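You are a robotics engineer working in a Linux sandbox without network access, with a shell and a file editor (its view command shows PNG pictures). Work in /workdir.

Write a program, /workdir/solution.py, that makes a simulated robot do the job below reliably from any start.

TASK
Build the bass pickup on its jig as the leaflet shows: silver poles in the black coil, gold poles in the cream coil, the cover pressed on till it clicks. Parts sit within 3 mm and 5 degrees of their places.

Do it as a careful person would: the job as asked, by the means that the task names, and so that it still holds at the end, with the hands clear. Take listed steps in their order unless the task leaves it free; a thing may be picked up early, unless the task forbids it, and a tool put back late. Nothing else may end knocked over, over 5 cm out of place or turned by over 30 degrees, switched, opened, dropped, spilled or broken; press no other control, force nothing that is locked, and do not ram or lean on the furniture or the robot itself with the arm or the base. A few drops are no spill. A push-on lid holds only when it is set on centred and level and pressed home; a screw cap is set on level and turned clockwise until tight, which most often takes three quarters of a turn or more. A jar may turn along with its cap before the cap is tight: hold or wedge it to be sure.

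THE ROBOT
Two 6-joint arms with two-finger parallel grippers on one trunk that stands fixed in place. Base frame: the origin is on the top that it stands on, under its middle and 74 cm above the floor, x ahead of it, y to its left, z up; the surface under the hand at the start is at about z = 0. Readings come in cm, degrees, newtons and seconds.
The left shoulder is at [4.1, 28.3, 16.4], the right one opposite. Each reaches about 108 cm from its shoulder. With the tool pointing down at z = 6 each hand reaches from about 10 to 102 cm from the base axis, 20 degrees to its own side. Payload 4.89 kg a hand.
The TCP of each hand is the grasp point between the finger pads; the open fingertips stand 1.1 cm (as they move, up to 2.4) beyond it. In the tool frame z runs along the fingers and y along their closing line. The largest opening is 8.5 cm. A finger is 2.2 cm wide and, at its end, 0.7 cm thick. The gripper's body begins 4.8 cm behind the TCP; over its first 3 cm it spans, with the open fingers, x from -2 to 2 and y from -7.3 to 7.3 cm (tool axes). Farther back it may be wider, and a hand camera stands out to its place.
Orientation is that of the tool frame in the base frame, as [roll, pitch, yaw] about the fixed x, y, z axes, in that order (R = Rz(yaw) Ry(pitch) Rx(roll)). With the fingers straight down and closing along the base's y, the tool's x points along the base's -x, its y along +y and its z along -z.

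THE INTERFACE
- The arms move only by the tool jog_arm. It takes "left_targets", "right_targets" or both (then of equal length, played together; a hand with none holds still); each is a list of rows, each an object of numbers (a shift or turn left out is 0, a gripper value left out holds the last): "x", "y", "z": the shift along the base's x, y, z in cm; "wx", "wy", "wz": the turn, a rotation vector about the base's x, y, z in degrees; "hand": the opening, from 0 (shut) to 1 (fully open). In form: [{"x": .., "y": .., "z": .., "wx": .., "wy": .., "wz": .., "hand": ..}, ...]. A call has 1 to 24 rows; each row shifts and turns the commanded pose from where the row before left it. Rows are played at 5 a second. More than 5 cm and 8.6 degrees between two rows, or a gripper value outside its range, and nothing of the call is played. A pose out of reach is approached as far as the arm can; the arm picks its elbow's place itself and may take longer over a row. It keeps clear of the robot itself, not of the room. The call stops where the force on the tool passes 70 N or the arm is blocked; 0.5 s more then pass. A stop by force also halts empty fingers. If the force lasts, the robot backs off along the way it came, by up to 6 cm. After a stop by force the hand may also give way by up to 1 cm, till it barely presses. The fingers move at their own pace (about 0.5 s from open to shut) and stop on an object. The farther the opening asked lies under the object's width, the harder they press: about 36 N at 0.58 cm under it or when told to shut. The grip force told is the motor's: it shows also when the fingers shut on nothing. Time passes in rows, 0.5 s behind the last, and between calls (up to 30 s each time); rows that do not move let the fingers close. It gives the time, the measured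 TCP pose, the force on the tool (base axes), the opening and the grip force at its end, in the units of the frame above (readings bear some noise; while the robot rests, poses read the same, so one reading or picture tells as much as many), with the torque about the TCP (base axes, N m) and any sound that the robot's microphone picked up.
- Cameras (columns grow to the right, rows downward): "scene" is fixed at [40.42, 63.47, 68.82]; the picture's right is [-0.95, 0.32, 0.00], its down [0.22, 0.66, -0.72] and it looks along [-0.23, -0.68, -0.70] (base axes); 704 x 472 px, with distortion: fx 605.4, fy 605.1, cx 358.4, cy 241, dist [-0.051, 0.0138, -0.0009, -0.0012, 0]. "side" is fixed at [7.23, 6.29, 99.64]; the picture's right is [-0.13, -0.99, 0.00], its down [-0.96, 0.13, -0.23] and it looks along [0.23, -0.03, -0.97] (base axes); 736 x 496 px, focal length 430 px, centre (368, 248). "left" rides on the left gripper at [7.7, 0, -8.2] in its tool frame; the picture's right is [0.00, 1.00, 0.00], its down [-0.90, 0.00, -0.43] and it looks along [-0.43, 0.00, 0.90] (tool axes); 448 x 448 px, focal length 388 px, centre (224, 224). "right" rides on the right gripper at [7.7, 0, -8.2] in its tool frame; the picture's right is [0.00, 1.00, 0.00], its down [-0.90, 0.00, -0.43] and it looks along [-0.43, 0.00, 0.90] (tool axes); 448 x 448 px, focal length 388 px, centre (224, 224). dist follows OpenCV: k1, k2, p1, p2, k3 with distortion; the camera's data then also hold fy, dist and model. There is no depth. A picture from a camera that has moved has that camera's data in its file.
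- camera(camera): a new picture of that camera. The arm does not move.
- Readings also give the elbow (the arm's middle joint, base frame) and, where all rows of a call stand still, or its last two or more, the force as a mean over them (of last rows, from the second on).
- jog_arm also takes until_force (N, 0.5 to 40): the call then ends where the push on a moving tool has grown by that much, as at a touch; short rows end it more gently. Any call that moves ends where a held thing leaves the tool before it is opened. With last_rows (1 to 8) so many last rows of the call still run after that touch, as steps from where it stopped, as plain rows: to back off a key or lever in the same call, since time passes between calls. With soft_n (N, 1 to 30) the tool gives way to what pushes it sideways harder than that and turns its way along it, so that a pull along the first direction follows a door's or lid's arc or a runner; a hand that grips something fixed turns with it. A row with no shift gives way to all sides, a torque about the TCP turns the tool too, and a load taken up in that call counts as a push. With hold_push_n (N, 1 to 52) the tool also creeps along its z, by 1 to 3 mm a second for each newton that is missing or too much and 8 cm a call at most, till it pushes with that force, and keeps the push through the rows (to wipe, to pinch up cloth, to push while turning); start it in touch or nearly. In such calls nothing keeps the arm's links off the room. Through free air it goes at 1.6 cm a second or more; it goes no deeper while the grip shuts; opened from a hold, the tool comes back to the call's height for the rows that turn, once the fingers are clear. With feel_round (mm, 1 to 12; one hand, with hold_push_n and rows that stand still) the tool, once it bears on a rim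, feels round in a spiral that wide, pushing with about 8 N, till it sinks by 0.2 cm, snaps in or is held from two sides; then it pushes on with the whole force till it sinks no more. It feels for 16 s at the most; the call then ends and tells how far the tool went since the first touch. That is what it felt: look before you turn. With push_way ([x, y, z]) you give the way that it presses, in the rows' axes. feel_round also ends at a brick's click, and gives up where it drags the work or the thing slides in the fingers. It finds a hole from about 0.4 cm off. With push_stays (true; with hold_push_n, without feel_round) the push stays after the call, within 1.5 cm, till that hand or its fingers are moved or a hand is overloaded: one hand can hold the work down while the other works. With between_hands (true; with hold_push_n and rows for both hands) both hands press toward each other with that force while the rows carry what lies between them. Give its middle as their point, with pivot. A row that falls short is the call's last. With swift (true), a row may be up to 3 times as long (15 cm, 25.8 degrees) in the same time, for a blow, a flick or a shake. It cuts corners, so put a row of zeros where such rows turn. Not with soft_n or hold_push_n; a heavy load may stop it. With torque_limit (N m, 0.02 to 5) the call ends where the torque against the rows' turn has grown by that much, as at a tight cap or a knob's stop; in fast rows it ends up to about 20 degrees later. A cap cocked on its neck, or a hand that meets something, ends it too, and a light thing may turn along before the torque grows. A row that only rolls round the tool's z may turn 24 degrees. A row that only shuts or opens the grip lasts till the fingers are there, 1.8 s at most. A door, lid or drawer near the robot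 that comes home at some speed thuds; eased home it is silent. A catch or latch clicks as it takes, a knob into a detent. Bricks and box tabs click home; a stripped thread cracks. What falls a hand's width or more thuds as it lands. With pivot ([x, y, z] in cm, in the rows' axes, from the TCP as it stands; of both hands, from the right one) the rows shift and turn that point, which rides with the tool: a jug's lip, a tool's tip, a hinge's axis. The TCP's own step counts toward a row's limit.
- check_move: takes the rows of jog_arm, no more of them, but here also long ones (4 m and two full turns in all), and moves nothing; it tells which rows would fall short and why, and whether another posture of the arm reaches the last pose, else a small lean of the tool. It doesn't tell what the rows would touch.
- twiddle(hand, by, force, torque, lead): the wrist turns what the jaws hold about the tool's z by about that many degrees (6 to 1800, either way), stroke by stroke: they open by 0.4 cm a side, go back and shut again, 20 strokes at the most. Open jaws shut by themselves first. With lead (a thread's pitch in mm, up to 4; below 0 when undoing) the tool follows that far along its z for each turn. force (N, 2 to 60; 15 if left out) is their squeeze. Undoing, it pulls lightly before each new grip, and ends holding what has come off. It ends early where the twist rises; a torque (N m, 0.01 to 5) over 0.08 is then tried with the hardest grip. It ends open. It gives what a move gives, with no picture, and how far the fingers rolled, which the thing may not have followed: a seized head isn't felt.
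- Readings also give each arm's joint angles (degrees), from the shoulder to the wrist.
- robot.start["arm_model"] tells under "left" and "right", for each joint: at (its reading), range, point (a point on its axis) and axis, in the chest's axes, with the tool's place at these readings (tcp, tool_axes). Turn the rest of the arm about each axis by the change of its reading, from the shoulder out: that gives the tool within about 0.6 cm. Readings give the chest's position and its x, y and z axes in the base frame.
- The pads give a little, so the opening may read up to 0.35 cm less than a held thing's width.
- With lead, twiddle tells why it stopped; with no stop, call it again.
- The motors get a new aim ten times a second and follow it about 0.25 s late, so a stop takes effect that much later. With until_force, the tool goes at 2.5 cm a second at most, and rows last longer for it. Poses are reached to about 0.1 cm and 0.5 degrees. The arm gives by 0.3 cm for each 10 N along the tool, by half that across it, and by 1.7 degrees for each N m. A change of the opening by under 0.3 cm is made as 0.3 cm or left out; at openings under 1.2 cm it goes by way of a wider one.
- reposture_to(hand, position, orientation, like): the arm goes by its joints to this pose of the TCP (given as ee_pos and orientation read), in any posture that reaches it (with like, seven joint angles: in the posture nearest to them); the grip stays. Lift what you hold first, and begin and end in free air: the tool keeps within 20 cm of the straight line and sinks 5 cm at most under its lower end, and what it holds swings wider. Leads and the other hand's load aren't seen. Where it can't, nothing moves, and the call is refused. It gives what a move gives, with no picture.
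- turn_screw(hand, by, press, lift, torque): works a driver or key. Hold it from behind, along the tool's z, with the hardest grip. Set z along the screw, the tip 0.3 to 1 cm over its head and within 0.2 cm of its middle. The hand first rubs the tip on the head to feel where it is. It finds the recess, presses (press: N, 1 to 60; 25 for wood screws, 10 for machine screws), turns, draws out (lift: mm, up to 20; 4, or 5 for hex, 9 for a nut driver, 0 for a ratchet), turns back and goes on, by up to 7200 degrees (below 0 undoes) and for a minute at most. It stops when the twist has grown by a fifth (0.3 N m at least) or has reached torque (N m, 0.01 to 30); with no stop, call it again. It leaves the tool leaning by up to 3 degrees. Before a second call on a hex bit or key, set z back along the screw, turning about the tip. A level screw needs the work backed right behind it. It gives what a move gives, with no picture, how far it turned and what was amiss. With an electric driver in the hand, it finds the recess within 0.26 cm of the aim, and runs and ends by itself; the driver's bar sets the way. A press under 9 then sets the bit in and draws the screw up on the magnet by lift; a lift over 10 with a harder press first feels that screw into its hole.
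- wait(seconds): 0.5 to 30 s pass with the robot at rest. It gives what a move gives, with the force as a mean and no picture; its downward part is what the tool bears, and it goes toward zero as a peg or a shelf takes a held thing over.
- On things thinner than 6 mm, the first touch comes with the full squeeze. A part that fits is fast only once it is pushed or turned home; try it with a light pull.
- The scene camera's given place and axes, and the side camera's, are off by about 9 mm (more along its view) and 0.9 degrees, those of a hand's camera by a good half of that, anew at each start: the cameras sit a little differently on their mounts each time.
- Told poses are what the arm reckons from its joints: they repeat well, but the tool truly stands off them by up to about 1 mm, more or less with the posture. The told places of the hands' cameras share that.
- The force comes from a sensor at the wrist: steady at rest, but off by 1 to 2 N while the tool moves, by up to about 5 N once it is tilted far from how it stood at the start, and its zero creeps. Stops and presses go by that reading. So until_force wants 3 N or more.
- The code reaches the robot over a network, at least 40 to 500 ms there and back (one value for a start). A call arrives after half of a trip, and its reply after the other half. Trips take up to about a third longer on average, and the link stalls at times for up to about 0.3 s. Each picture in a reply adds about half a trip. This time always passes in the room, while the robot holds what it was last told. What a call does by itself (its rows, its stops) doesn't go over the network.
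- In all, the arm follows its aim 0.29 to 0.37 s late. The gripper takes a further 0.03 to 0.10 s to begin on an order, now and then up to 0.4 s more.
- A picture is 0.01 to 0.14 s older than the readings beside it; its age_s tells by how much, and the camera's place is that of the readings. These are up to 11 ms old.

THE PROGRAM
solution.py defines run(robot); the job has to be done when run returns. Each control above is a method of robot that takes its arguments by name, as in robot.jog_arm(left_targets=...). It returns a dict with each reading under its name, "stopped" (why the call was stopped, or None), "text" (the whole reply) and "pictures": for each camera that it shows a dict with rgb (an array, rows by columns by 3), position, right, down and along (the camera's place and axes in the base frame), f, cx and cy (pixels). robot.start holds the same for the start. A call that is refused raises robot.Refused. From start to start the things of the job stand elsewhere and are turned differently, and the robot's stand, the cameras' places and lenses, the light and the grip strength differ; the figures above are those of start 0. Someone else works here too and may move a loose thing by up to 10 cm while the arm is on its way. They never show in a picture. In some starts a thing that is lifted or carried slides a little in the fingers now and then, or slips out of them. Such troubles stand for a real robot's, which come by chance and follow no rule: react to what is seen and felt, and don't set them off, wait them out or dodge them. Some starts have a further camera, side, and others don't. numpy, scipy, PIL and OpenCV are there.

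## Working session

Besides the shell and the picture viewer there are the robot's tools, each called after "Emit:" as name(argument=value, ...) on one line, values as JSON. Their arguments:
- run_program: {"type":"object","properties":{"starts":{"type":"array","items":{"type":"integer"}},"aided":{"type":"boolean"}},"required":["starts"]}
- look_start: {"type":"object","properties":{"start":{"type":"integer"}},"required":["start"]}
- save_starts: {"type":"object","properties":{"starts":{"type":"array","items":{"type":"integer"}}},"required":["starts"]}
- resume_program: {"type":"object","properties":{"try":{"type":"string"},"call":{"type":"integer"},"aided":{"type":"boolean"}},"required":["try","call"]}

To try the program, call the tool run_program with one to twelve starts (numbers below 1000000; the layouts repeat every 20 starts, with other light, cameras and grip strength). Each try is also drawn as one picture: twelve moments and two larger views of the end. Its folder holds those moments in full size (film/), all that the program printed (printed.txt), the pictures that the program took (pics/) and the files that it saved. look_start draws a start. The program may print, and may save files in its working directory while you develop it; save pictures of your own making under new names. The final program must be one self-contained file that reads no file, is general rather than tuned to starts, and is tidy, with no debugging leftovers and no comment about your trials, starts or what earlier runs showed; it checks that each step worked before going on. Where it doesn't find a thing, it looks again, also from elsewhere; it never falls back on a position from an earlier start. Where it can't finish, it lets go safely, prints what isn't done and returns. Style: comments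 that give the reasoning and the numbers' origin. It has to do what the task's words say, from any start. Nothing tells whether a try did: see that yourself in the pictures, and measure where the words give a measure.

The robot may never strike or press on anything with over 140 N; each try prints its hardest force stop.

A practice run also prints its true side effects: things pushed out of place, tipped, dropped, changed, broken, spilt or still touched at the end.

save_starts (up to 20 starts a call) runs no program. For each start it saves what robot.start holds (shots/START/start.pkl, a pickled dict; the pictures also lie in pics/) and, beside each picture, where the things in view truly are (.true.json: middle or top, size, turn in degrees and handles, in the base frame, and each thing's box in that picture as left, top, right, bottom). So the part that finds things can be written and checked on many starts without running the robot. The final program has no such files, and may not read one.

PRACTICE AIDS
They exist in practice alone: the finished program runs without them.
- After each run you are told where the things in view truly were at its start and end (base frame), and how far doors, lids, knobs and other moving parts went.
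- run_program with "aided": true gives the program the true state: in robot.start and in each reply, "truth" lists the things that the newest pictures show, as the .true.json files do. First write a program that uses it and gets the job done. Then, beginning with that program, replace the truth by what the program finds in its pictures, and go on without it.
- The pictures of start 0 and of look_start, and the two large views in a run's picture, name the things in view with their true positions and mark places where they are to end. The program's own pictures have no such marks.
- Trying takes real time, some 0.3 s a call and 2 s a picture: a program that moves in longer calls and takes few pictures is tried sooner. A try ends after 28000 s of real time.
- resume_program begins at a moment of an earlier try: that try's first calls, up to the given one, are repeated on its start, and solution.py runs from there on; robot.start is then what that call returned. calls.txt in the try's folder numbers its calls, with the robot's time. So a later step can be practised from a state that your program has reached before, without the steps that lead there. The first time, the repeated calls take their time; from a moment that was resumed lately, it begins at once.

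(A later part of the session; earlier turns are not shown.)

```bash
cd /workdir; cat src/e_hand.py src/f_bench.py
```

```text
# ---------------------------------------------------------------- the arms

class Unfinished(Exception):
    """The job can't go on; the text says why."""


class Setback(Exception):
    """Something went wrong that a fresh look and another try may put right."""


FULL_GAP = 8.5
FINGERS_DOWN = np.diag([-1.0, 1.0, -1.0, 1.0])  # at yaw 0 the camera is on the robot's side
CAMERA_AT, CAMERA_ALONG = np.array([7.7, 0.0, -8.1]), np.array([-0.43, 0.0, 0.90])
# From the arm model: the wrist is this far behind the TCP, and this far inside the arm's plane.
WRIST_BACK, WRIST_ASIDE = 24.2, 13.4
AHEAD, AWAY = 20, 130  # swings for parking: clear of the work, and clear of the bench round the arm's own base
BEAR = 0.3             # commanded this far into the work, the hand bears on it with about 8 N


def tool_pose(position, yaw, lean=0.0):
    """Fingers down; a positive lean swings them away from the camera, which then looks flatter."""
    return pose(*position, yaw, -lean) @ FINGERS_DOWN


def viewpoint(target, distance, yaw, lean):
    """The tool's pose from which the camera looks at the target. A lean of -25 looks straight down."""
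    turn = tool_pose([0, 0, 0], yaw, lean)
    return tool_pose(np.asarray(target) - carry(turn, CAMERA_AT + distance * CAMERA_ALONG), yaw, lean)


def backed_off(tool, distance):
    return tool @ pose(z=-distance)


@functools.lru_cache
def hand_skin(gap):
    """The hand's outside in the tool frame: fingers, links, body, camera and the block opposite it."""
    fingers = finger_boxes(gap)
    body = [box(3.8, 4.0, -22, -7.8), box(1.8, 1.5, -11, -7.5, (8.4, 0)), box(1.0, 1.5, -11, -7, (-4.3, 0))]
    return np.vstack([skin(fingers[:4], 0.6), skin(fingers[4:] + body, 2.0)])


class Hand:
    """One arm with its gripper and camera."""

    def __init__(self, robot, side):
        self.robot, self.side = robot, side
        self.outward = 1 if side == "left" else -1
        self.base = np.array(robot.start["arm_model"][side]["point"][0][:2])
        self.lens = Lens()
        self.heard = ""
        self.read(robot.start)
        self.aim = self.tool                # the commanded pose, which rows start from
        self.thing, self.held = None, None  # what it holds, and that thing's pose in the tool frame

    def read(self, reply):
        self.reply = reply
        roll, pitch, yaw = reply[self.side + "_orientation"]
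        self.tool = pose(*reply[self.side + "_ee_pos"], yaw, pitch, roll)
        self.gap = reply[self.side + "_finger_gap"]
        self.force = np.array(reply[self.side + "_force"])
        self.heard += str(reply.get("heard", ""))

    @property
    def outside(self):
        """Points all over the hand and what it holds, in the tool frame."""
        points = hand_skin(round(self.gap, 1))
        return np.vstack([points, carry(self.held, self.thing.shape.skin)]) if self.thing else points

    # ------------------------------------------------------------ the arm's posture

    def heading(self, tool):
        """Where the arm points for this pose of the tool."""
        x, y = backed_off(tool, WRIST_BACK)[:2, 3] - self.base
        return np.degrees(np.arctan2(y, x) + self.outward * np.arcsin(min(WRIST_ASIDE / np.hypot(x, y), 1)))

    def twist(self, tool):
        """About the last joint's angle for this pose; its range is +-175 degrees."""
        return wrap(yaw_of(tool @ FINGERS_DOWN) - self.heading(tool))

    def wrist(self, tool):
        """The middles of the wrist's three housings, each about 5 cm in radius."""
        across = pose(yaw=self.heading(tool))[:3, 1]
        back = np.cross(across, tool[:3, 2])
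        last = backed_off(tool, WRIST_BACK)[:3, 3]
        first = last + 10 * back / np.linalg.norm(back)
        return np.array([last, first, first + self.outward * WRIST_ASIDE * across])

    def suits(self, tool):
        """Whether the last joint has room, and the wrist stays off the arm's upper link and the bench."""
        wrist = self.wrist(tool)
        return abs(self.twist(tool)) < 160 and np.linalg.norm(wrist[0, :2] - self.base) > 24.5 and wrist[:, 2].min() > 12

    def parking(self, swing):
        """High up, with the arm swung this far outward from straight ahead."""
        angle = np.radians(swing) - np.arcsin(WRIST_ASIDE / 42)
        x, y = self.base + 42 * np.array([np.cos(angle), self.outward * np.sin(angle)])
        return tool_pose([x, y, 34], swing * self.outward)

    @property
    def swing(self):
        """How far out the arm is parked, or None if it isn't."""
        swing = self.outward * self.heading(self.aim)
        parked = swing > AHEAD - 2 and np.linalg.norm((self.parking(swing) - self.aim)[:3, 3]) < 2
        return swing if parked else None

    # ------------------------------------------------------------ moving

    def rows(self, path, step, turn):
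        """(row, pose) pairs from the commanded pose along the path; yaw and lean change evenly."""
        rows, last = [], self.aim
        for goal in path:
            start = last
            yaws = np.array([self.heading(T) + self.twist(T) for T in (start, goal)])
            leans = [step_of(pose(yaw=-yaw) @ T @ FINGERS_DOWN)[3:] for T, yaw in zip((start, goal), yaws)]
            angle = abs(yaws[1] - yaws[0]) + np.degrees(np.linalg.norm(leans[1] - leans[0]))
            n = int(np.ceil(max(np.linalg.norm(goal[:3, 3] - start[:3, 3]) / step, angle / turn) - 1e-3))
            for k in range(1, n + 1):
                mix = np.array([1 - k / n, k / n])
                T = pose(*mix @ [start[:3, 3], goal[:3, 3]], mix @ yaws)
                T = T @ nudge(np.r_[0, 0, 0, mix @ leans]) @ FINGERS_DOWN
                # The robot takes rows to two decimals; following suit keeps the errors from adding up.
                change = np.r_[T[:3, 3] - last[:3, 3], np.degrees(step_of(T @ inv(last))[3:])].round(2)
                T[:3, 3] = last[:3, 3] + change[:3]
                T[:3, :3] = Rotation.from_rotvec(change[3:], degrees=True).as_matrix() @ last[:3, :3]
                rows.append((dict(zip(("x", "y", "z", "wx", "wy", "wz"), change.tolist())), T))
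                last = T
        return rows

    def can_follow(self, path):
        rows = [row for row, _ in self.rows(path, 18.0, 45.0)]
        if not 0 < len(rows) <= 24:
            return not rows
        return "every row is in reach" in self.robot.check_move(**{self.side + "_targets": rows})["text"]

    def jog(self, rows, **options):
        """Plays the rows. Returns why the arm stopped early, or None."""
        for first in range(0, len(rows), 24):
            batch = rows[first:first + 24]
            self.read(self.robot.jog_arm(**{self.side + "_targets": [row for row, _ in batch]}, **options))
            self.aim, stopped = batch[-1][1], self.reply["stopped"]
            off = np.linalg.norm((self.aim - self.tool)[:3, 3])
            if off > 1.5 and "feel_round" not in options:
                stopped = stopped or "it fell short"
            # With nothing pushing on it, the tool is within 0.1 cm of where it is commanded to.
            if stopped or off > 0.2 and np.linalg.norm(self.force) < 3:
                self.aim = self.tool
            if self.thing and (self.gap < 0.25 or "left the tool" in str(stopped)):
                raise Setback(f"the {self.lose().name} slipped out")
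            if stopped:
                return stopped
        return None

    def move(self, *path, step=4.0, gap=None):
        # A still row at the end lets the arm settle: a picture is up to 0.14 s older than its pose.
        rows = self.rows(path, min(step, 2.5) if self.thing else step, 8.0)
        rows.append(({}, rows[-1][1] if rows else self.aim))
        if gap is not None:
            rows[0][0]["hand"] = gap / FULL_GAP
        stopped = self.jog(rows)
        if stopped:
            raise Setback(f"the {self.side} arm stopped: {stopped}")

    def swing_to(self, swing):
        if abs(swing - self.swing) > 2:
            self.move(*map(self.parking, np.linspace(self.swing, swing, 7)))

    def probe(self, shift):
        """Creeps along the shift until it touches with 5 N. Returns whether it did."""
        start = self.aim
        rows = self.rows([shifted(start, shift)], 0.2, 8.0)
        stopped = rows and self.jog(rows + [({}, rows[-1][1])], until_force=5)
        if stopped and "row's line" in stopped:
            self.aim = shifted(start, shift * ((self.tool - start)[:3, 3] @ shift) / (shift @ shift))
        return bool(stopped)

    def lower(self, height):
        """Goes straight down until it bears on something, or the TCP is at this height.

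        A touch backs off by a varying amount. So the arm, which gives 0.3 cm for 10 N, is then
        commanded a little further: that reads the true height, and takes a part over a chamfer.
        """
        unloaded = self.force[2]
        while self.aim[2, 3] > height + 0.05 and self.probe((height - self.aim[2, 3]) * UP):
            self.move(raised(self.aim, -BEAR))
            if self.force[2] > unloaded + 3:
                break

    def ease(self):
        """Takes the push off."""
        self.move(raised(self.aim, self.tool[2, 3] - self.aim[2, 3] + 0.05))

    def feel(self):
        """Feels 3 mm round for the opening under what the hand holds, and pushes it in."""
        if not self.jog([({}, self.aim)] * 2, hold_push_n=8, feel_round=3, push_way=[0, 0, -1]):
            # The search ran out with its push still on. Off the work, the tool shows where it is commanded to.
            self.aim = self.tool
            self.move(raised(self.aim, 0.5))
            self.aim = self.tool

    # ------------------------------------------------------------ fingers and camera

    def set_gap(self, gap):
        self.jog([({"hand": min(gap / FULL_GAP, 1.0)}, self.aim)])

    def lose(self):
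        thing, self.thing = self.thing, None
        thing.pose = self.tool @ self.held
        return thing

    def let_go(self, spare):
        """Opens by so much and draws back along the fingers."""
        if self.thing:
            self.lose()
        self.set_gap(self.gap + spare)
        self.move(backed_off(self.aim, 1.5), backed_off(self.aim, 4.5), step=1.0)

    def look(self):
        return View(self.robot.camera(camera=self.side)["pictures"][self.side], self.lens, self.tool, self.gap)


# ---------------------------------------------------------------- what is on the bench

JIG_LEEWAY = np.array([2.0, 2.0, 0.05, 0.003, 0.003, 0.2])  # on the bench, as well as the arm knows that


class Bench:
    """The two hands, and every thing's place as last seen."""

    def __init__(self, robot):
        self.hands = [Hand(robot, "left"), Hand(robot, "right")]
        self.tall = [Thing("mast", MAST, pose())]  # things that paths must go round
        self.built = []                            # the jig and the parts on it
        self.loose = []

    @property
    def jig(self):
        return self.built[0]

    def solids(self, near, *left_out):
        return [thing.solid for thing in self.built + self.loose
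                if thing not in left_out and apart(thing.pose, near) < 20]

    def other(self, hand):
        return self.hands[1 - self.hands.index(hand)]

    # ------------------------------------------------------------ getting about

    def room_from_tall(self, hand, tool, points):
        """check_move keeps the wrist off the mast, which is part of the robot, but not off the leaflet."""
        tall = [thing.solid for thing in self.tall]
        return min(distance_to(carry(tool, points), tall), distance_to(hand.wrist(tool), tall[1:]) - 6)

    def route(self, hand, goal, *onward):
        """A path over everything low and round everything tall that the arm can follow, or None."""
        points = hand.outside
        # The finished pickup is 4.8 cm tall.
        height = max([4.8] + [thing.outside[:, 2].max() for thing in self.loose]) + 1.2
        first, last = (raised(T, max(0, height - carry(T, points)[:, 2].min())) for T in (hand.aim, goal))
        # Between x = 21 and 32 the hand can spin freely: its camera stands out by 10 cm.
        free_first, free_last = (pose(x=np.clip(T[0, 3], 21, 32) - T[0, 3]) @ T for T in (first, last))
        middle = [pose(28 - T[0, 3], -T[1, 3]) @ T for T in (first, last)]
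        # Leaving or entering a tight place is fine; the way between must be no tighter.
        least = min([2.0] + [self.room_from_tall(hand, T, points) - 0.3 for T in (hand.aim, goal)])
        for between in [], [free_first, free_last], [free_first, *middle, free_last]:
            path = [first, *between, last, goal]
            if (all(self.room_from_tall(hand, T, points) >= least for _, T in hand.rows(path, 2.0, 12.0))
                    and hand.can_follow([*path, *onward])):
                return path
        return None

    def park(self, hand):
        if hand.swing is None:
            hand.move(*self.route(hand, hand.parking(AHEAD)) or [raised(hand.aim, 10), hand.parking(AHEAD)])

    def make_way(self, hand, goal):
        """Parks the other arm, right round where the goal is near its base, and brings this one back."""
        other = self.other(hand)
        self.park(other)
        if np.linalg.norm(goal[:2, 3] - other.base) < 32:
            other.swing_to(AWAY)
        if hand.swing:
            hand.swing_to(AHEAD)

    # ------------------------------------------------------------ looking

    def views_from(self, hand, places, most=None):
        """Pictures from those of the places that the open hand can get to."""
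        views = []
        for place in places:
            if len(views) != most and self.room_from_tall(hand, place, hand_skin(FULL_GAP)) > 1.5:
                self.make_way(hand, place)
                if hand.gap < FULL_GAP - 0.5:
                    hand.set_gap(FULL_GAP)
                path = self.route(hand, place)
                if path:
                    hand.move(*path)
                    views.append(hand.look())
        return views

    def wide_views(self, hand, shift=0.0):
        """Four pictures from 32 cm up, 37 cm square, that overlap by half."""
        return self.views_from(hand, [viewpoint([x + shift, (y + shift) * hand.outward, 0], 32, 0, -22)
                                      for x, y in [(38, 27), (20, 27), (38, 9), (22, 4)]])

    def rear_view(self, hand, shift=0.0):
        """The strip beside the mast, seen from in front."""
        return self.views_from(hand, [viewpoint([6, (15 + shift) * hand.outward, 0], 32, -170 * hand.outward, -5)])

    def calibrate(self, hand, wide_views):
        """Finds the jig, and from views all round it how this hand's camera sits and tints."""
        jig, views = find_jig(wide_views), []
        if jig is None:
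            raise Unfinished("the jig wasn't found")
        for distance in 19.5, 23.0:
            # Turning the hand shows a sideways error of the mount, leaning it an error in depth.
            turns = [(90, 15), (0, -15), (-90, 15), (-90, -25), (-175, 0)]
            views += self.views_from(hand, [viewpoint(carry(jig, 2 * UP), distance, yaw * hand.outward, lean)
                                            for yaw, lean in turns])
            for reach in 24, 16:
                jig, quality = fit(JIG, jig, views, JIG_LEEWAY, reach=reach, lens=hand.lens)
            if quality > 0.8:
                break
        else:
            raise Unfinished(f"the {hand.side} camera's pictures of the jig don't agree")
        jig, _ = fit(JIG, jig, views + wide_views, JIG_LEEWAY, reach=6, lens=hand.lens)
        # Under white light the jig's wood has 1.27 times its green in red and 0.69 in blue.
        hand.lens.balance = np.array([1.27, 1.0, 0.69]) / colour_at(carry(jig, JIG.spots), views + wide_views)
        # The jig's y is made to point to its lettered side, whose brightness varies the more.
        strips = [carry(jig, grid(np.arange(-3, 3, 0.05), s * np.array([2.8, 3.0, 3.2]), 0.9)) for s in SIGNS]
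        busy = [np.mean([view.sample(view.project(strip)[None])[0, :, 1].std() for view in views]) for strip in strips]
        self.built = [Thing("jig", JIG, jig @ pose(yaw=180 * np.argmax(busy)))]

    @property
    def area(self):
        """This station's part of the bench. The next one's small parts, some much like poles, begin 36 cm to the left."""
        y = self.jig.pose[1, 3]
        return -6, 56, y - 44, y + 35

    def get_ready(self):
        views = []
        for hand in self.hands:
            wide = self.wide_views(hand)
            self.calibrate(hand, wide)
            views += wide + self.rear_view(hand)
        self.tall += filter(None, [find_leaflet(views, (-6, 60, -40, 40))])
        self.take_stock(views, self.area)

    def take_stock(self, views, area, missed=None):
        """Finds the loose parts in the area anew; the missed one also if it has fallen over."""
        x0, x1, y0, y1 = area
        old = [thing for thing in self.loose if thing.shape not in (RACK, PLATE_REST, MAGNET_REST)
               and x0 + 2 < thing.pose[0, 3] < x1 - 2 and y0 + 2 < thing.pose[1, 3] < y1 - 2]
        self.loose = [thing for thing in self.loose if thing not in old]
        found = [thing for thing in find_things(views, area, self.tall + self.built + self.loose)
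                 if thing.shape is not POLE or thing.pose[1, 3] < self.area[3]]
        known = self.tall + self.built + self.loose + found
        if missed and (missed.shape is POLE or all(thing.name != missed.name for thing in known)):
            found += filter(None, [find_fallen(missed.name, missed.shape, views, area, known)])
        for thing in found:
            for before in old:
                if before.shape is thing.shape and apart(before.pose, thing.pose) < 0.5:
                    thing.tries, thing.seen_close = before.tries, before.seen_close
                    thing.name = before.name if before.seen_close else thing.name
            if thing.shape is MAGNET and thing.pose[2, 3] == REST_TOP:
                self.loose.append(Thing("magnet rest", MAGNET_REST, raised(thing.pose, -REST_TOP)))
        self.loose += found
        note("stock", [(t.name, t.pose[:3, 3].round(1).tolist(), round(tilt_of(t.pose))) for t in found])

    def survey(self, missed, shift):
        views = [view for hand in self.hands for view in self.wide_views(hand, shift) + self.rear_view(hand, shift)]
        self.take_stock(views, self.area, missed)

    def look_round(self, hand, T, missed=None):
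        """Takes stock within 14 cm of this place, from three sides: further than a thing gets moved."""
        views = []
        for hand in hand, self.other(hand):
            places = [viewpoint([*T[:2, 3], 0], 30, yaw * hand.outward, lean)
                      for lean in (-12, 5) for yaw in (80, -20, -110, -170)]
            views += self.views_from(hand, filter(hand.suits, places), 3 - len(views))
            if len(views) >= 2:
                return self.take_stock(views, around(T, 14), missed)
```

```bash
cd /workdir; cat src/g_job.py; cat dev/debug.py
```

```text
# ---------------------------------------------------------------- the job

class Step:
    """One step of the leaflet.

    base, seat: the index of the built thing that takes the part, and the part's place on that.
    width, tip: the part is gripped across this width, with the fingertips this high on it.
    mouth, floor: how far over the seat the part can first catch on something, and the fingers.
    """

    def __init__(self, name, base, seat, width, tip, mouth, floor=0.0):
        self.name, self.base, self.seat = name, base, seat
        self.width, self.tip, self.mouth, self.floor = width, tip, mouth, floor


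STEPS = [
    # The plate is too thin to pinch off the bench, so it is taken by its two rails.
    Step("plate", 0, pose(z=JIG_TOP), 4.5, 0.28, JIG_PIN_TOP - JIG_TOP),
    Step("magnet", 1, pose(z=PLATE_TOP), 1.2, 0.18, 0.24),
    Step("black coil", 1, pose(y=ROW_Y, z=RAIL_TOP), 2.3, 0.15, PLATE_PIN_TOP - RAIL_TOP),
    # No finger fits between the coils: the second is held by its top, started on its pins and let go.
    Step("cream coil", 1, pose(y=-ROW_Y, z=RAIL_TOP), 2.3, 0.95, 1.3, floor=1.3),
    # A pole stands on the plate, 1.9 cm under the coil's top, where the fingers must stop.
    *(Step(name, base, pose(x=x, z=PLATE_TOP - RAIL_TOP), 0.95, 1.45, 1.9, floor=1.9)
      for name, base in (("silver pole", 3), ("gold pole", 4)) for x in HOLES_X),
    Step("cover", 1, pose(z=PLATE_TOP), 5.38, 1.0, 2.2),
]

LIFT = 6.0     # parts travel this high: the finished pickup is 4.65 cm tall
SPARE = 1.2    # the fingers open this much wider than the part
HELD = np.array([0.5, 0.3, 0.15, 0.02, 0.03, 0.05])
BUILT = np.array([0.3, 0.3, 0.002, 1e-4, 1e-4, 0.02])


def grip_on(step, shape, offset, lean):
    """The tool's pose in the part's frame. Leaning lowers a corner of the 2.2 cm wide fingertip."""
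    height = step.tip + (0 if shape is POLE else 1.1 * abs(np.sin(np.radians(lean))))
    return backed_off(tool_pose([offset, 0, height], 0, lean), tip_reach(step.width))


def grip_options(bench, step, thing, hand):
    """(cost, turn of the thing's frame, grip) for this hand: roomy, upright and central ones first."""
    shape, points = thing.shape, hand_skin(step.width + SPARE)
    low, tall = bench.solids(thing.pose, thing), [other.solid for other in bench.fixed]
    offsets = [0] if shape in (POLE, MAGNET) else [0, 1, -1, 2, -2]
    options = []
    for lean in (0, 12, -12, 24, -24, 34, -34) if shape is POLE else (0, 10, -10, 20, -20):
        for turn, offset in itertools.product(range(0, 360, 15 if shape is POLE else 180), offsets):
            grip = grip_on(step, shape, offset, lean)
            tool = thing.pose @ pose(yaw=turn) @ grip
            twist = abs(hand.twist(tool))
            if twist > 165 or hand.too_near(tool):
                continue
            room = distance_to(carry(tool, points), low)
            # The tall things are known less exactly, and are passed on the way down as well.
            room = min(room, min(distance_to(carry(backed_off(tool, d), points), tall) for d in (0, 3, LIFT)) - 0.5)
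            cost = -min(room, 0.6) + 0.1 * abs(offset) + abs(lean) * (0.006 if shape is POLE else 0.03) + twist / 1500
            if room > 0:
                options.append((cost, turn, grip))
        if any(cost < -0.4 for cost, *_ in options):
            break
    return sorted(options, key=lambda option: option[0])


def plan_grip(bench, step, thing):
    """The hand, the grip and the path to it; turns the thing's frame to suit."""
    choices = [(hand, grip_options(bench, step, thing, hand)) for hand in bench.hands]
    # The far arm has to reach round the mast and the near arm's base.
    choices = sorted((choice for choice in choices if choice[1]),
                     key=lambda choice: choice[1][0][0] - 0.006 * choice[0].outward * thing.pose[1, 3])
    for hand, options in choices:
        bench.make_way(hand, thing.pose)
        for _, turn, grip in options[:15]:
            tool = thing.pose @ pose(yaw=turn) @ grip
            path = bench.route(hand, backed_off(tool, LIFT), tool)
            if path:
                thing.pose = thing.pose @ pose(yaw=turn)
                return hand, grip, path
    return None


def choose(bench, name):
    """The loose thing to try next. From afar a pole's colour can deceive, so any may be worth a close look."""
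    for shift in 0.0, 4.0, None:
        named = [thing for thing in bench.loose if thing.name == name]
        doubtful = [thing for thing in bench.loose if thing.shape is POLE and not thing.seen_close and "pole" in name]
        if named or doubtful:
            return (named + doubtful)[0]
        if shift is not None:
            bench.survey(shift)
    raise Unfinished(f"no {name} was found")


def see_close(bench, hand, thing):
    """Measures a loose thing from just above. False if it isn't there."""
    views, solids = [hand.look()], bench.solids(thing.pose, thing)
    leeway = FLAT if thing.shape is POLE else FREE if thing.shape is PLATE else LEVEL
    T, quality = fit(thing.shape, thing.pose, views, leeway, solids, reach=10)
    name = "plate" if thing.shape is PLATE else name_by_colour(thing.shape, T, views, solids)
    note("close", hand.side, thing.name, name, round(quality, 2), T[:3, 3].round(2), step_of(inv(thing.pose) @ T))
    if quality < 0.6 or not name:
        return False
    thing.name, thing.pose, thing.seen_close = name, T, True
    return True


def pick(bench, step):
    """Lifts a part for this step. Returns the hand and the thing, or None where that failed."""
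    thing = choose(bench, step.name)
    plan = plan_grip(bench, step, thing)
    if not plan:
        raise Unfinished(f"the {thing.name} can't be reached")
    hand, grip, path = plan
    expected = thing.pose
    if hand.move(*path, gap=step.width + SPARE) or not see_close(bench, hand, thing):
        bench.look_round(hand, expected)
        return None
    if thing.name != step.name or apart(thing.pose, expected) > 0.8:
        return None
    tool = thing.pose @ grip
    hand.move(backed_off(tool, 2.5))
    blocked = hand.move(tool, step=0.3, until_force=5)
    note("down", blocked, step_of(inv(tool) @ hand.tool), "lean", round(180 - tilt_of(grip)))
    if not blocked:
        hand.set_gap(0)
        note("gap", hand.gap)
        # The pads give by up to 0.35 cm.
        if -0.4 < hand.gap - step.width < 0.2:
            held = inv(hand.tool) @ thing.pose
            hand.load = carry(held, skin(thing.shape.boxes, 1.0))
            if hand.move(backed_off(tool, 1.0), backed_off(tool, LIFT), step=1.5):
                lost(bench, hand, thing)
            bench.loose.remove(thing)
            return hand, thing, held
    hand.set_gap(step.width + SPARE)
    hand.move(backed_off(tool, LIFT))
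    bench.look_round(hand, expected)
    return None


def see_seat(bench, step, view, *others):
    """The seat's pose in this picture: the jig gives the height, the part that bears the seat the rest."""
    solids = [thing.solid for thing in bench.built[1:] + list(others)]
    jig, quality = fit(JIG, bench.jig.pose, [view], JIG_LEEWAY, solids, reach=6)
    note("jig", round(quality, 2), step_of(inv(bench.jig.pose) @ jig))
    if quality > 0.6:
        shift = jig @ inv(bench.jig.pose)
        for thing in bench.built:
            thing.pose = shift @ thing.pose
    base = bench.built[step.base]
    if step.base:
        solids = [thing.solid for thing in bench.built[1:] + list(others) if thing is not base]
        T, quality = fit(base.shape, base.pose, [view], BUILT, solids, reach=4)
        note("base", round(quality, 2), step_of(inv(base.pose) @ T))
        if quality > 0.6:
            base.pose = T
    return base.pose @ step.seat


def place(bench, step, hand, thing, held):
    """Carries the part over its seat, lines it up there by sight and sets it in."""
    seat = bench.built[step.base].pose @ step.seat
    hover = step.mouth + 0.7
    for turn in sorted((pose(), pose(yaw=180)), key=lambda T: abs(hand.twist(seat @ T @ inv(held)))):
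        tool = raised(seat @ turn @ inv(held), hover)
        path = bench.route(hand, raised(tool, max(0, LIFT - seat[2, 3] - hover)), tool)
        if path:
            break
    else:
        raise Unfinished(f"the {thing.name} can't be brought to the jig")
    stopped = hand.move(*path, tool)
    note("carried", stopped, hand.gap)
    if stopped or hand.gap < step.width - 0.4:
        lost(bench, hand, thing)
    gripped = held
    for attempt in range(4):
        for _ in range(3):
            view = hand.look()
            leeway = np.array([0.5, 0.3, 0.015, 0.002, 0.002, 0.0005]) if thing.shape is POLE else HELD
            thing.pose, quality = fit(thing.shape, hand.tool @ gripped, [view], leeway, reach=10)
            note("held", round(quality, 2), step_of(inv(hand.tool @ gripped) @ thing.pose))
            held = inv(hand.tool) @ thing.pose
            seat = see_seat(bench, step, view, thing)
            home = seat @ turn @ inv(held)
            error = step_of(inv(raised(seat @ turn, hover)) @ thing.pose)
            note("error", error, "aim", step_of(inv(hand.aim) @ hand.tool))
            if np.linalg.norm(error[:2]) < 0.25 and np.linalg.norm(error[3:]) < 0.03:
                break
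            hand.move(raised(home, hover))
        tips = np.vstack([corners_of(solid) for solid in finger_boxes(step.width)[:2]])
        let_go = max(0, step.floor - carry(inv(held), tips)[:, 2].min())
        hand.move(raised(home, step.mouth + 0.25))
        stopped = hand.lower(raised(home, let_go - 0.4))
        left = hand.tool[2, 3] - home[2, 3]
        note("set", bool(stopped), round(left - let_go, 2), "let_go", round(let_go, 2), hand.force, step_of(inv(seat @ turn) @ hand.tool @ held))
        if left > let_go + 0.17 and hand.force[2] < 3:
            stopped = hand.lower(raised(home, let_go - 0.4))
            left = hand.tool[2, 3] - home[2, 3]
            note("set2", bool(stopped), round(left - let_go, 2), "let_go", round(let_go, 2), hand.force, step_of(inv(seat @ turn) @ hand.tool @ held))
        if thing.shape is COVER and left < 0.6:
            stopped = hand.move(raised(home, -1.2), step=0.15, until_force=30)
            heard = hand.reply.get("heard")
            hand.move(raised(hand.aim, -0.2))
            note("press", bool(stopped), round(hand.tool[2, 3] - home[2, 3], 2), hand.force, heard)
            hand.move(raised(hand.aim, 0.25))
            break
        if left > let_go + 0.17:
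            r = hand.feel()
            note("felt", r, round(hand.tool[2, 3] - home[2, 3] - let_go, 2), hand.force, hand.reply["text"].split("chest axes")[1][50:400])
            hand.lower(raised(hand.aim, home[2, 3] + let_go - 0.4 - hand.aim[2, 3]))
            left = hand.tool[2, 3] - home[2, 3]
            note("feel", round(left - let_go, 2), hand.force, step_of(inv(seat @ turn) @ hand.tool @ held))
        if left < let_go + 0.17 or thing.shape is POLE and left < 1.2:
            hand.move(raised(hand.aim, 0.25))
            break
        hand.move(raised(hand.aim, hover - left), raised(home, hover))
    hand.set_gap(step.width + 0.55)
    hand.load = hand.load[:0]
    hand.move(backed_off(hand.aim, 1.5), backed_off(hand.aim, 4.5), step=1.5)
    hand.set_gap(FULL_GAP)
    view = hand.look()
    thing.pose = seat
    seat = see_seat(bench, step, view, thing)
    solids = [other.solid for other in bench.built]
    leeway = np.array([0.02, 0.02, 1.0, 1e-4, 1e-4, 1e-4]) if thing.shape is POLE else FREE
    T, quality = fit(thing.shape, seat, [view], leeway, solids, reach=10)
    note("placed", thing.name, round(quality, 2), step_of(inv(seat) @ T))
    if thing.shape is not POLE:
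        views = [view] + bench.views_from(hand, viewpoint(seat[:3, 3], 19, 0, 0))
        T, quality = fit(thing.shape, seat, views, leeway, solids, reach=10)
        note("placed2", thing.name, round(quality, 2), step_of(inv(seat) @ T))
    thing.pose, _ = fit(thing.shape, seat, [view], BUILT, solids, reach=4)
    bench.built.append(thing)


def lost(bench, hand, thing):
    note("LOST", thing.name, hand.tool[:3, 3], hand.reply["text"].split("chest axes")[1][50:500])
    at = hand.tool
    hand.look()
    hand.load = hand.load[:0]
    hand.move(raised(hand.aim, 4), gap=FULL_GAP)
    bench.look_round(hand, at)
    raise Unfinished("lost " + thing.name)


def run(robot):
    bench = Bench(robot)
    bench.get_ready()
    note([(t.name, t.pose[:3, 3].round(1).tolist()) for t in bench.loose])
    for step in STEPS:
        note("=====", step.name)
        for _ in range(6):
            picked = pick(bench, step)
            if picked:
                place(bench, step, *picked)
                break
        else:
            raise Unfinished(step.name)
    for hand in bench.hands:
        bench.park(hand)


# ======================= development only
import pickle, time
_log = open("notes.txt", "w")
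_shots = []
def note(*a):
    out = []
    for x in a:
        if isinstance(x, np.ndarray) and x.shape == (6,):
            x = "[%.2f %.2f %.2f | %.1f %.1f %.1f]" % (*x[:3], *np.degrees(x[3:]))
        out.append(str(x))
    print("#%d" % (len(_shots) - 1), *out, file=_log, flush=True)
_look = Hand.look
def _look2(self):
    r = self.robot.camera(camera=self.side)
    v = View(r["pictures"][self.side], self.lens, self.tool, self.gap)
    v.number = len(_shots)
    _shots.append(dict(side=self.side, pic=r["pictures"][self.side], tool=self.tool, gap=self.gap, truth=r.get("truth"), lens=self.lens, fits=[]))
    return v
Hand.look = _look2
_fit = fit
def fit(shape, guess, views, leeway, solids=(), reach=10, lens=None):
    T, q = _fit(shape, guess, views, leeway, solids, reach, lens)
    if len(views) == 1:
        name = [k for k, s in globals().items() if s is shape][0]
        _shots[views[0].number]["fits"].append(dict(shape=name, guess=guess, T=T, q=q, leeway=leeway, solids=list(solids)))
    return T, q
_run = run
def run(robot):
    try:
        _run(robot)
    except Unfinished as e:
        print("UNFINISHED", e)
    finally:
        for s in _shots:
            s["lens"] = (s["lens"].mount, s["lens"].balance)
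        pickle.dump(_shots, open("shots.pkl", "wb"))
        print("pictures", len(_shots), "cpu", round(time.process_time()))

_calls = open("moves.txt", "w")
_jog = Hand.jog
def _jog2(self, rows, **o):
    want = rows[-1][1]
    r = _jog(self, rows, **o)
    d = self.tool[:3, 3] - want[:3, 3]
    print("#%d t%.1f" % (len(_shots) - 1, self.reply["t"]), self.side[0], len(rows), o, "at", self.tool[:3, 3].round(2), "yaw %.0f tw %.0f/%.0f" % (yaw_of(self.tool @ FINGERS_DOWN), self.twist(self.tool), self.reply[self.side + "_joint angles"][6]), "off", d.round(2), np.degrees(step_of(self.tool @ inv(want))[3:]).round(1), "gap", self.gap, "F", self.force, r and r[:200], [l for l in self.reply["text"].split("\n") if any(k in l for k in ("sound", "click", "short", "thud", "heard"))], file=_calls, flush=True)
    return r
Hand.jog = _jog2
def _can(self, path):
    rows = [row for row, _ in self.rows(path, step=15.0, turn=45.0)]
    if not rows: return True
    t = self.robot.check_move(**{self.side + "_targets": rows})["text"]
    ok = "every row is in reach" in t
    if not ok: print("CHECK", self.side, len(rows), path[-1][:3, 3].round(1), "yaw %.0f tilt %.0f tw %.0f" % (yaw_of(path[-1] @ FINGERS_DOWN), tilt_of(path[-1] @ FINGERS_DOWN), self.twist(path[-1])), t[:500].replace("\n", " "), file=_calls, flush=True)
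    return ok
Hand.can_follow = _can
```

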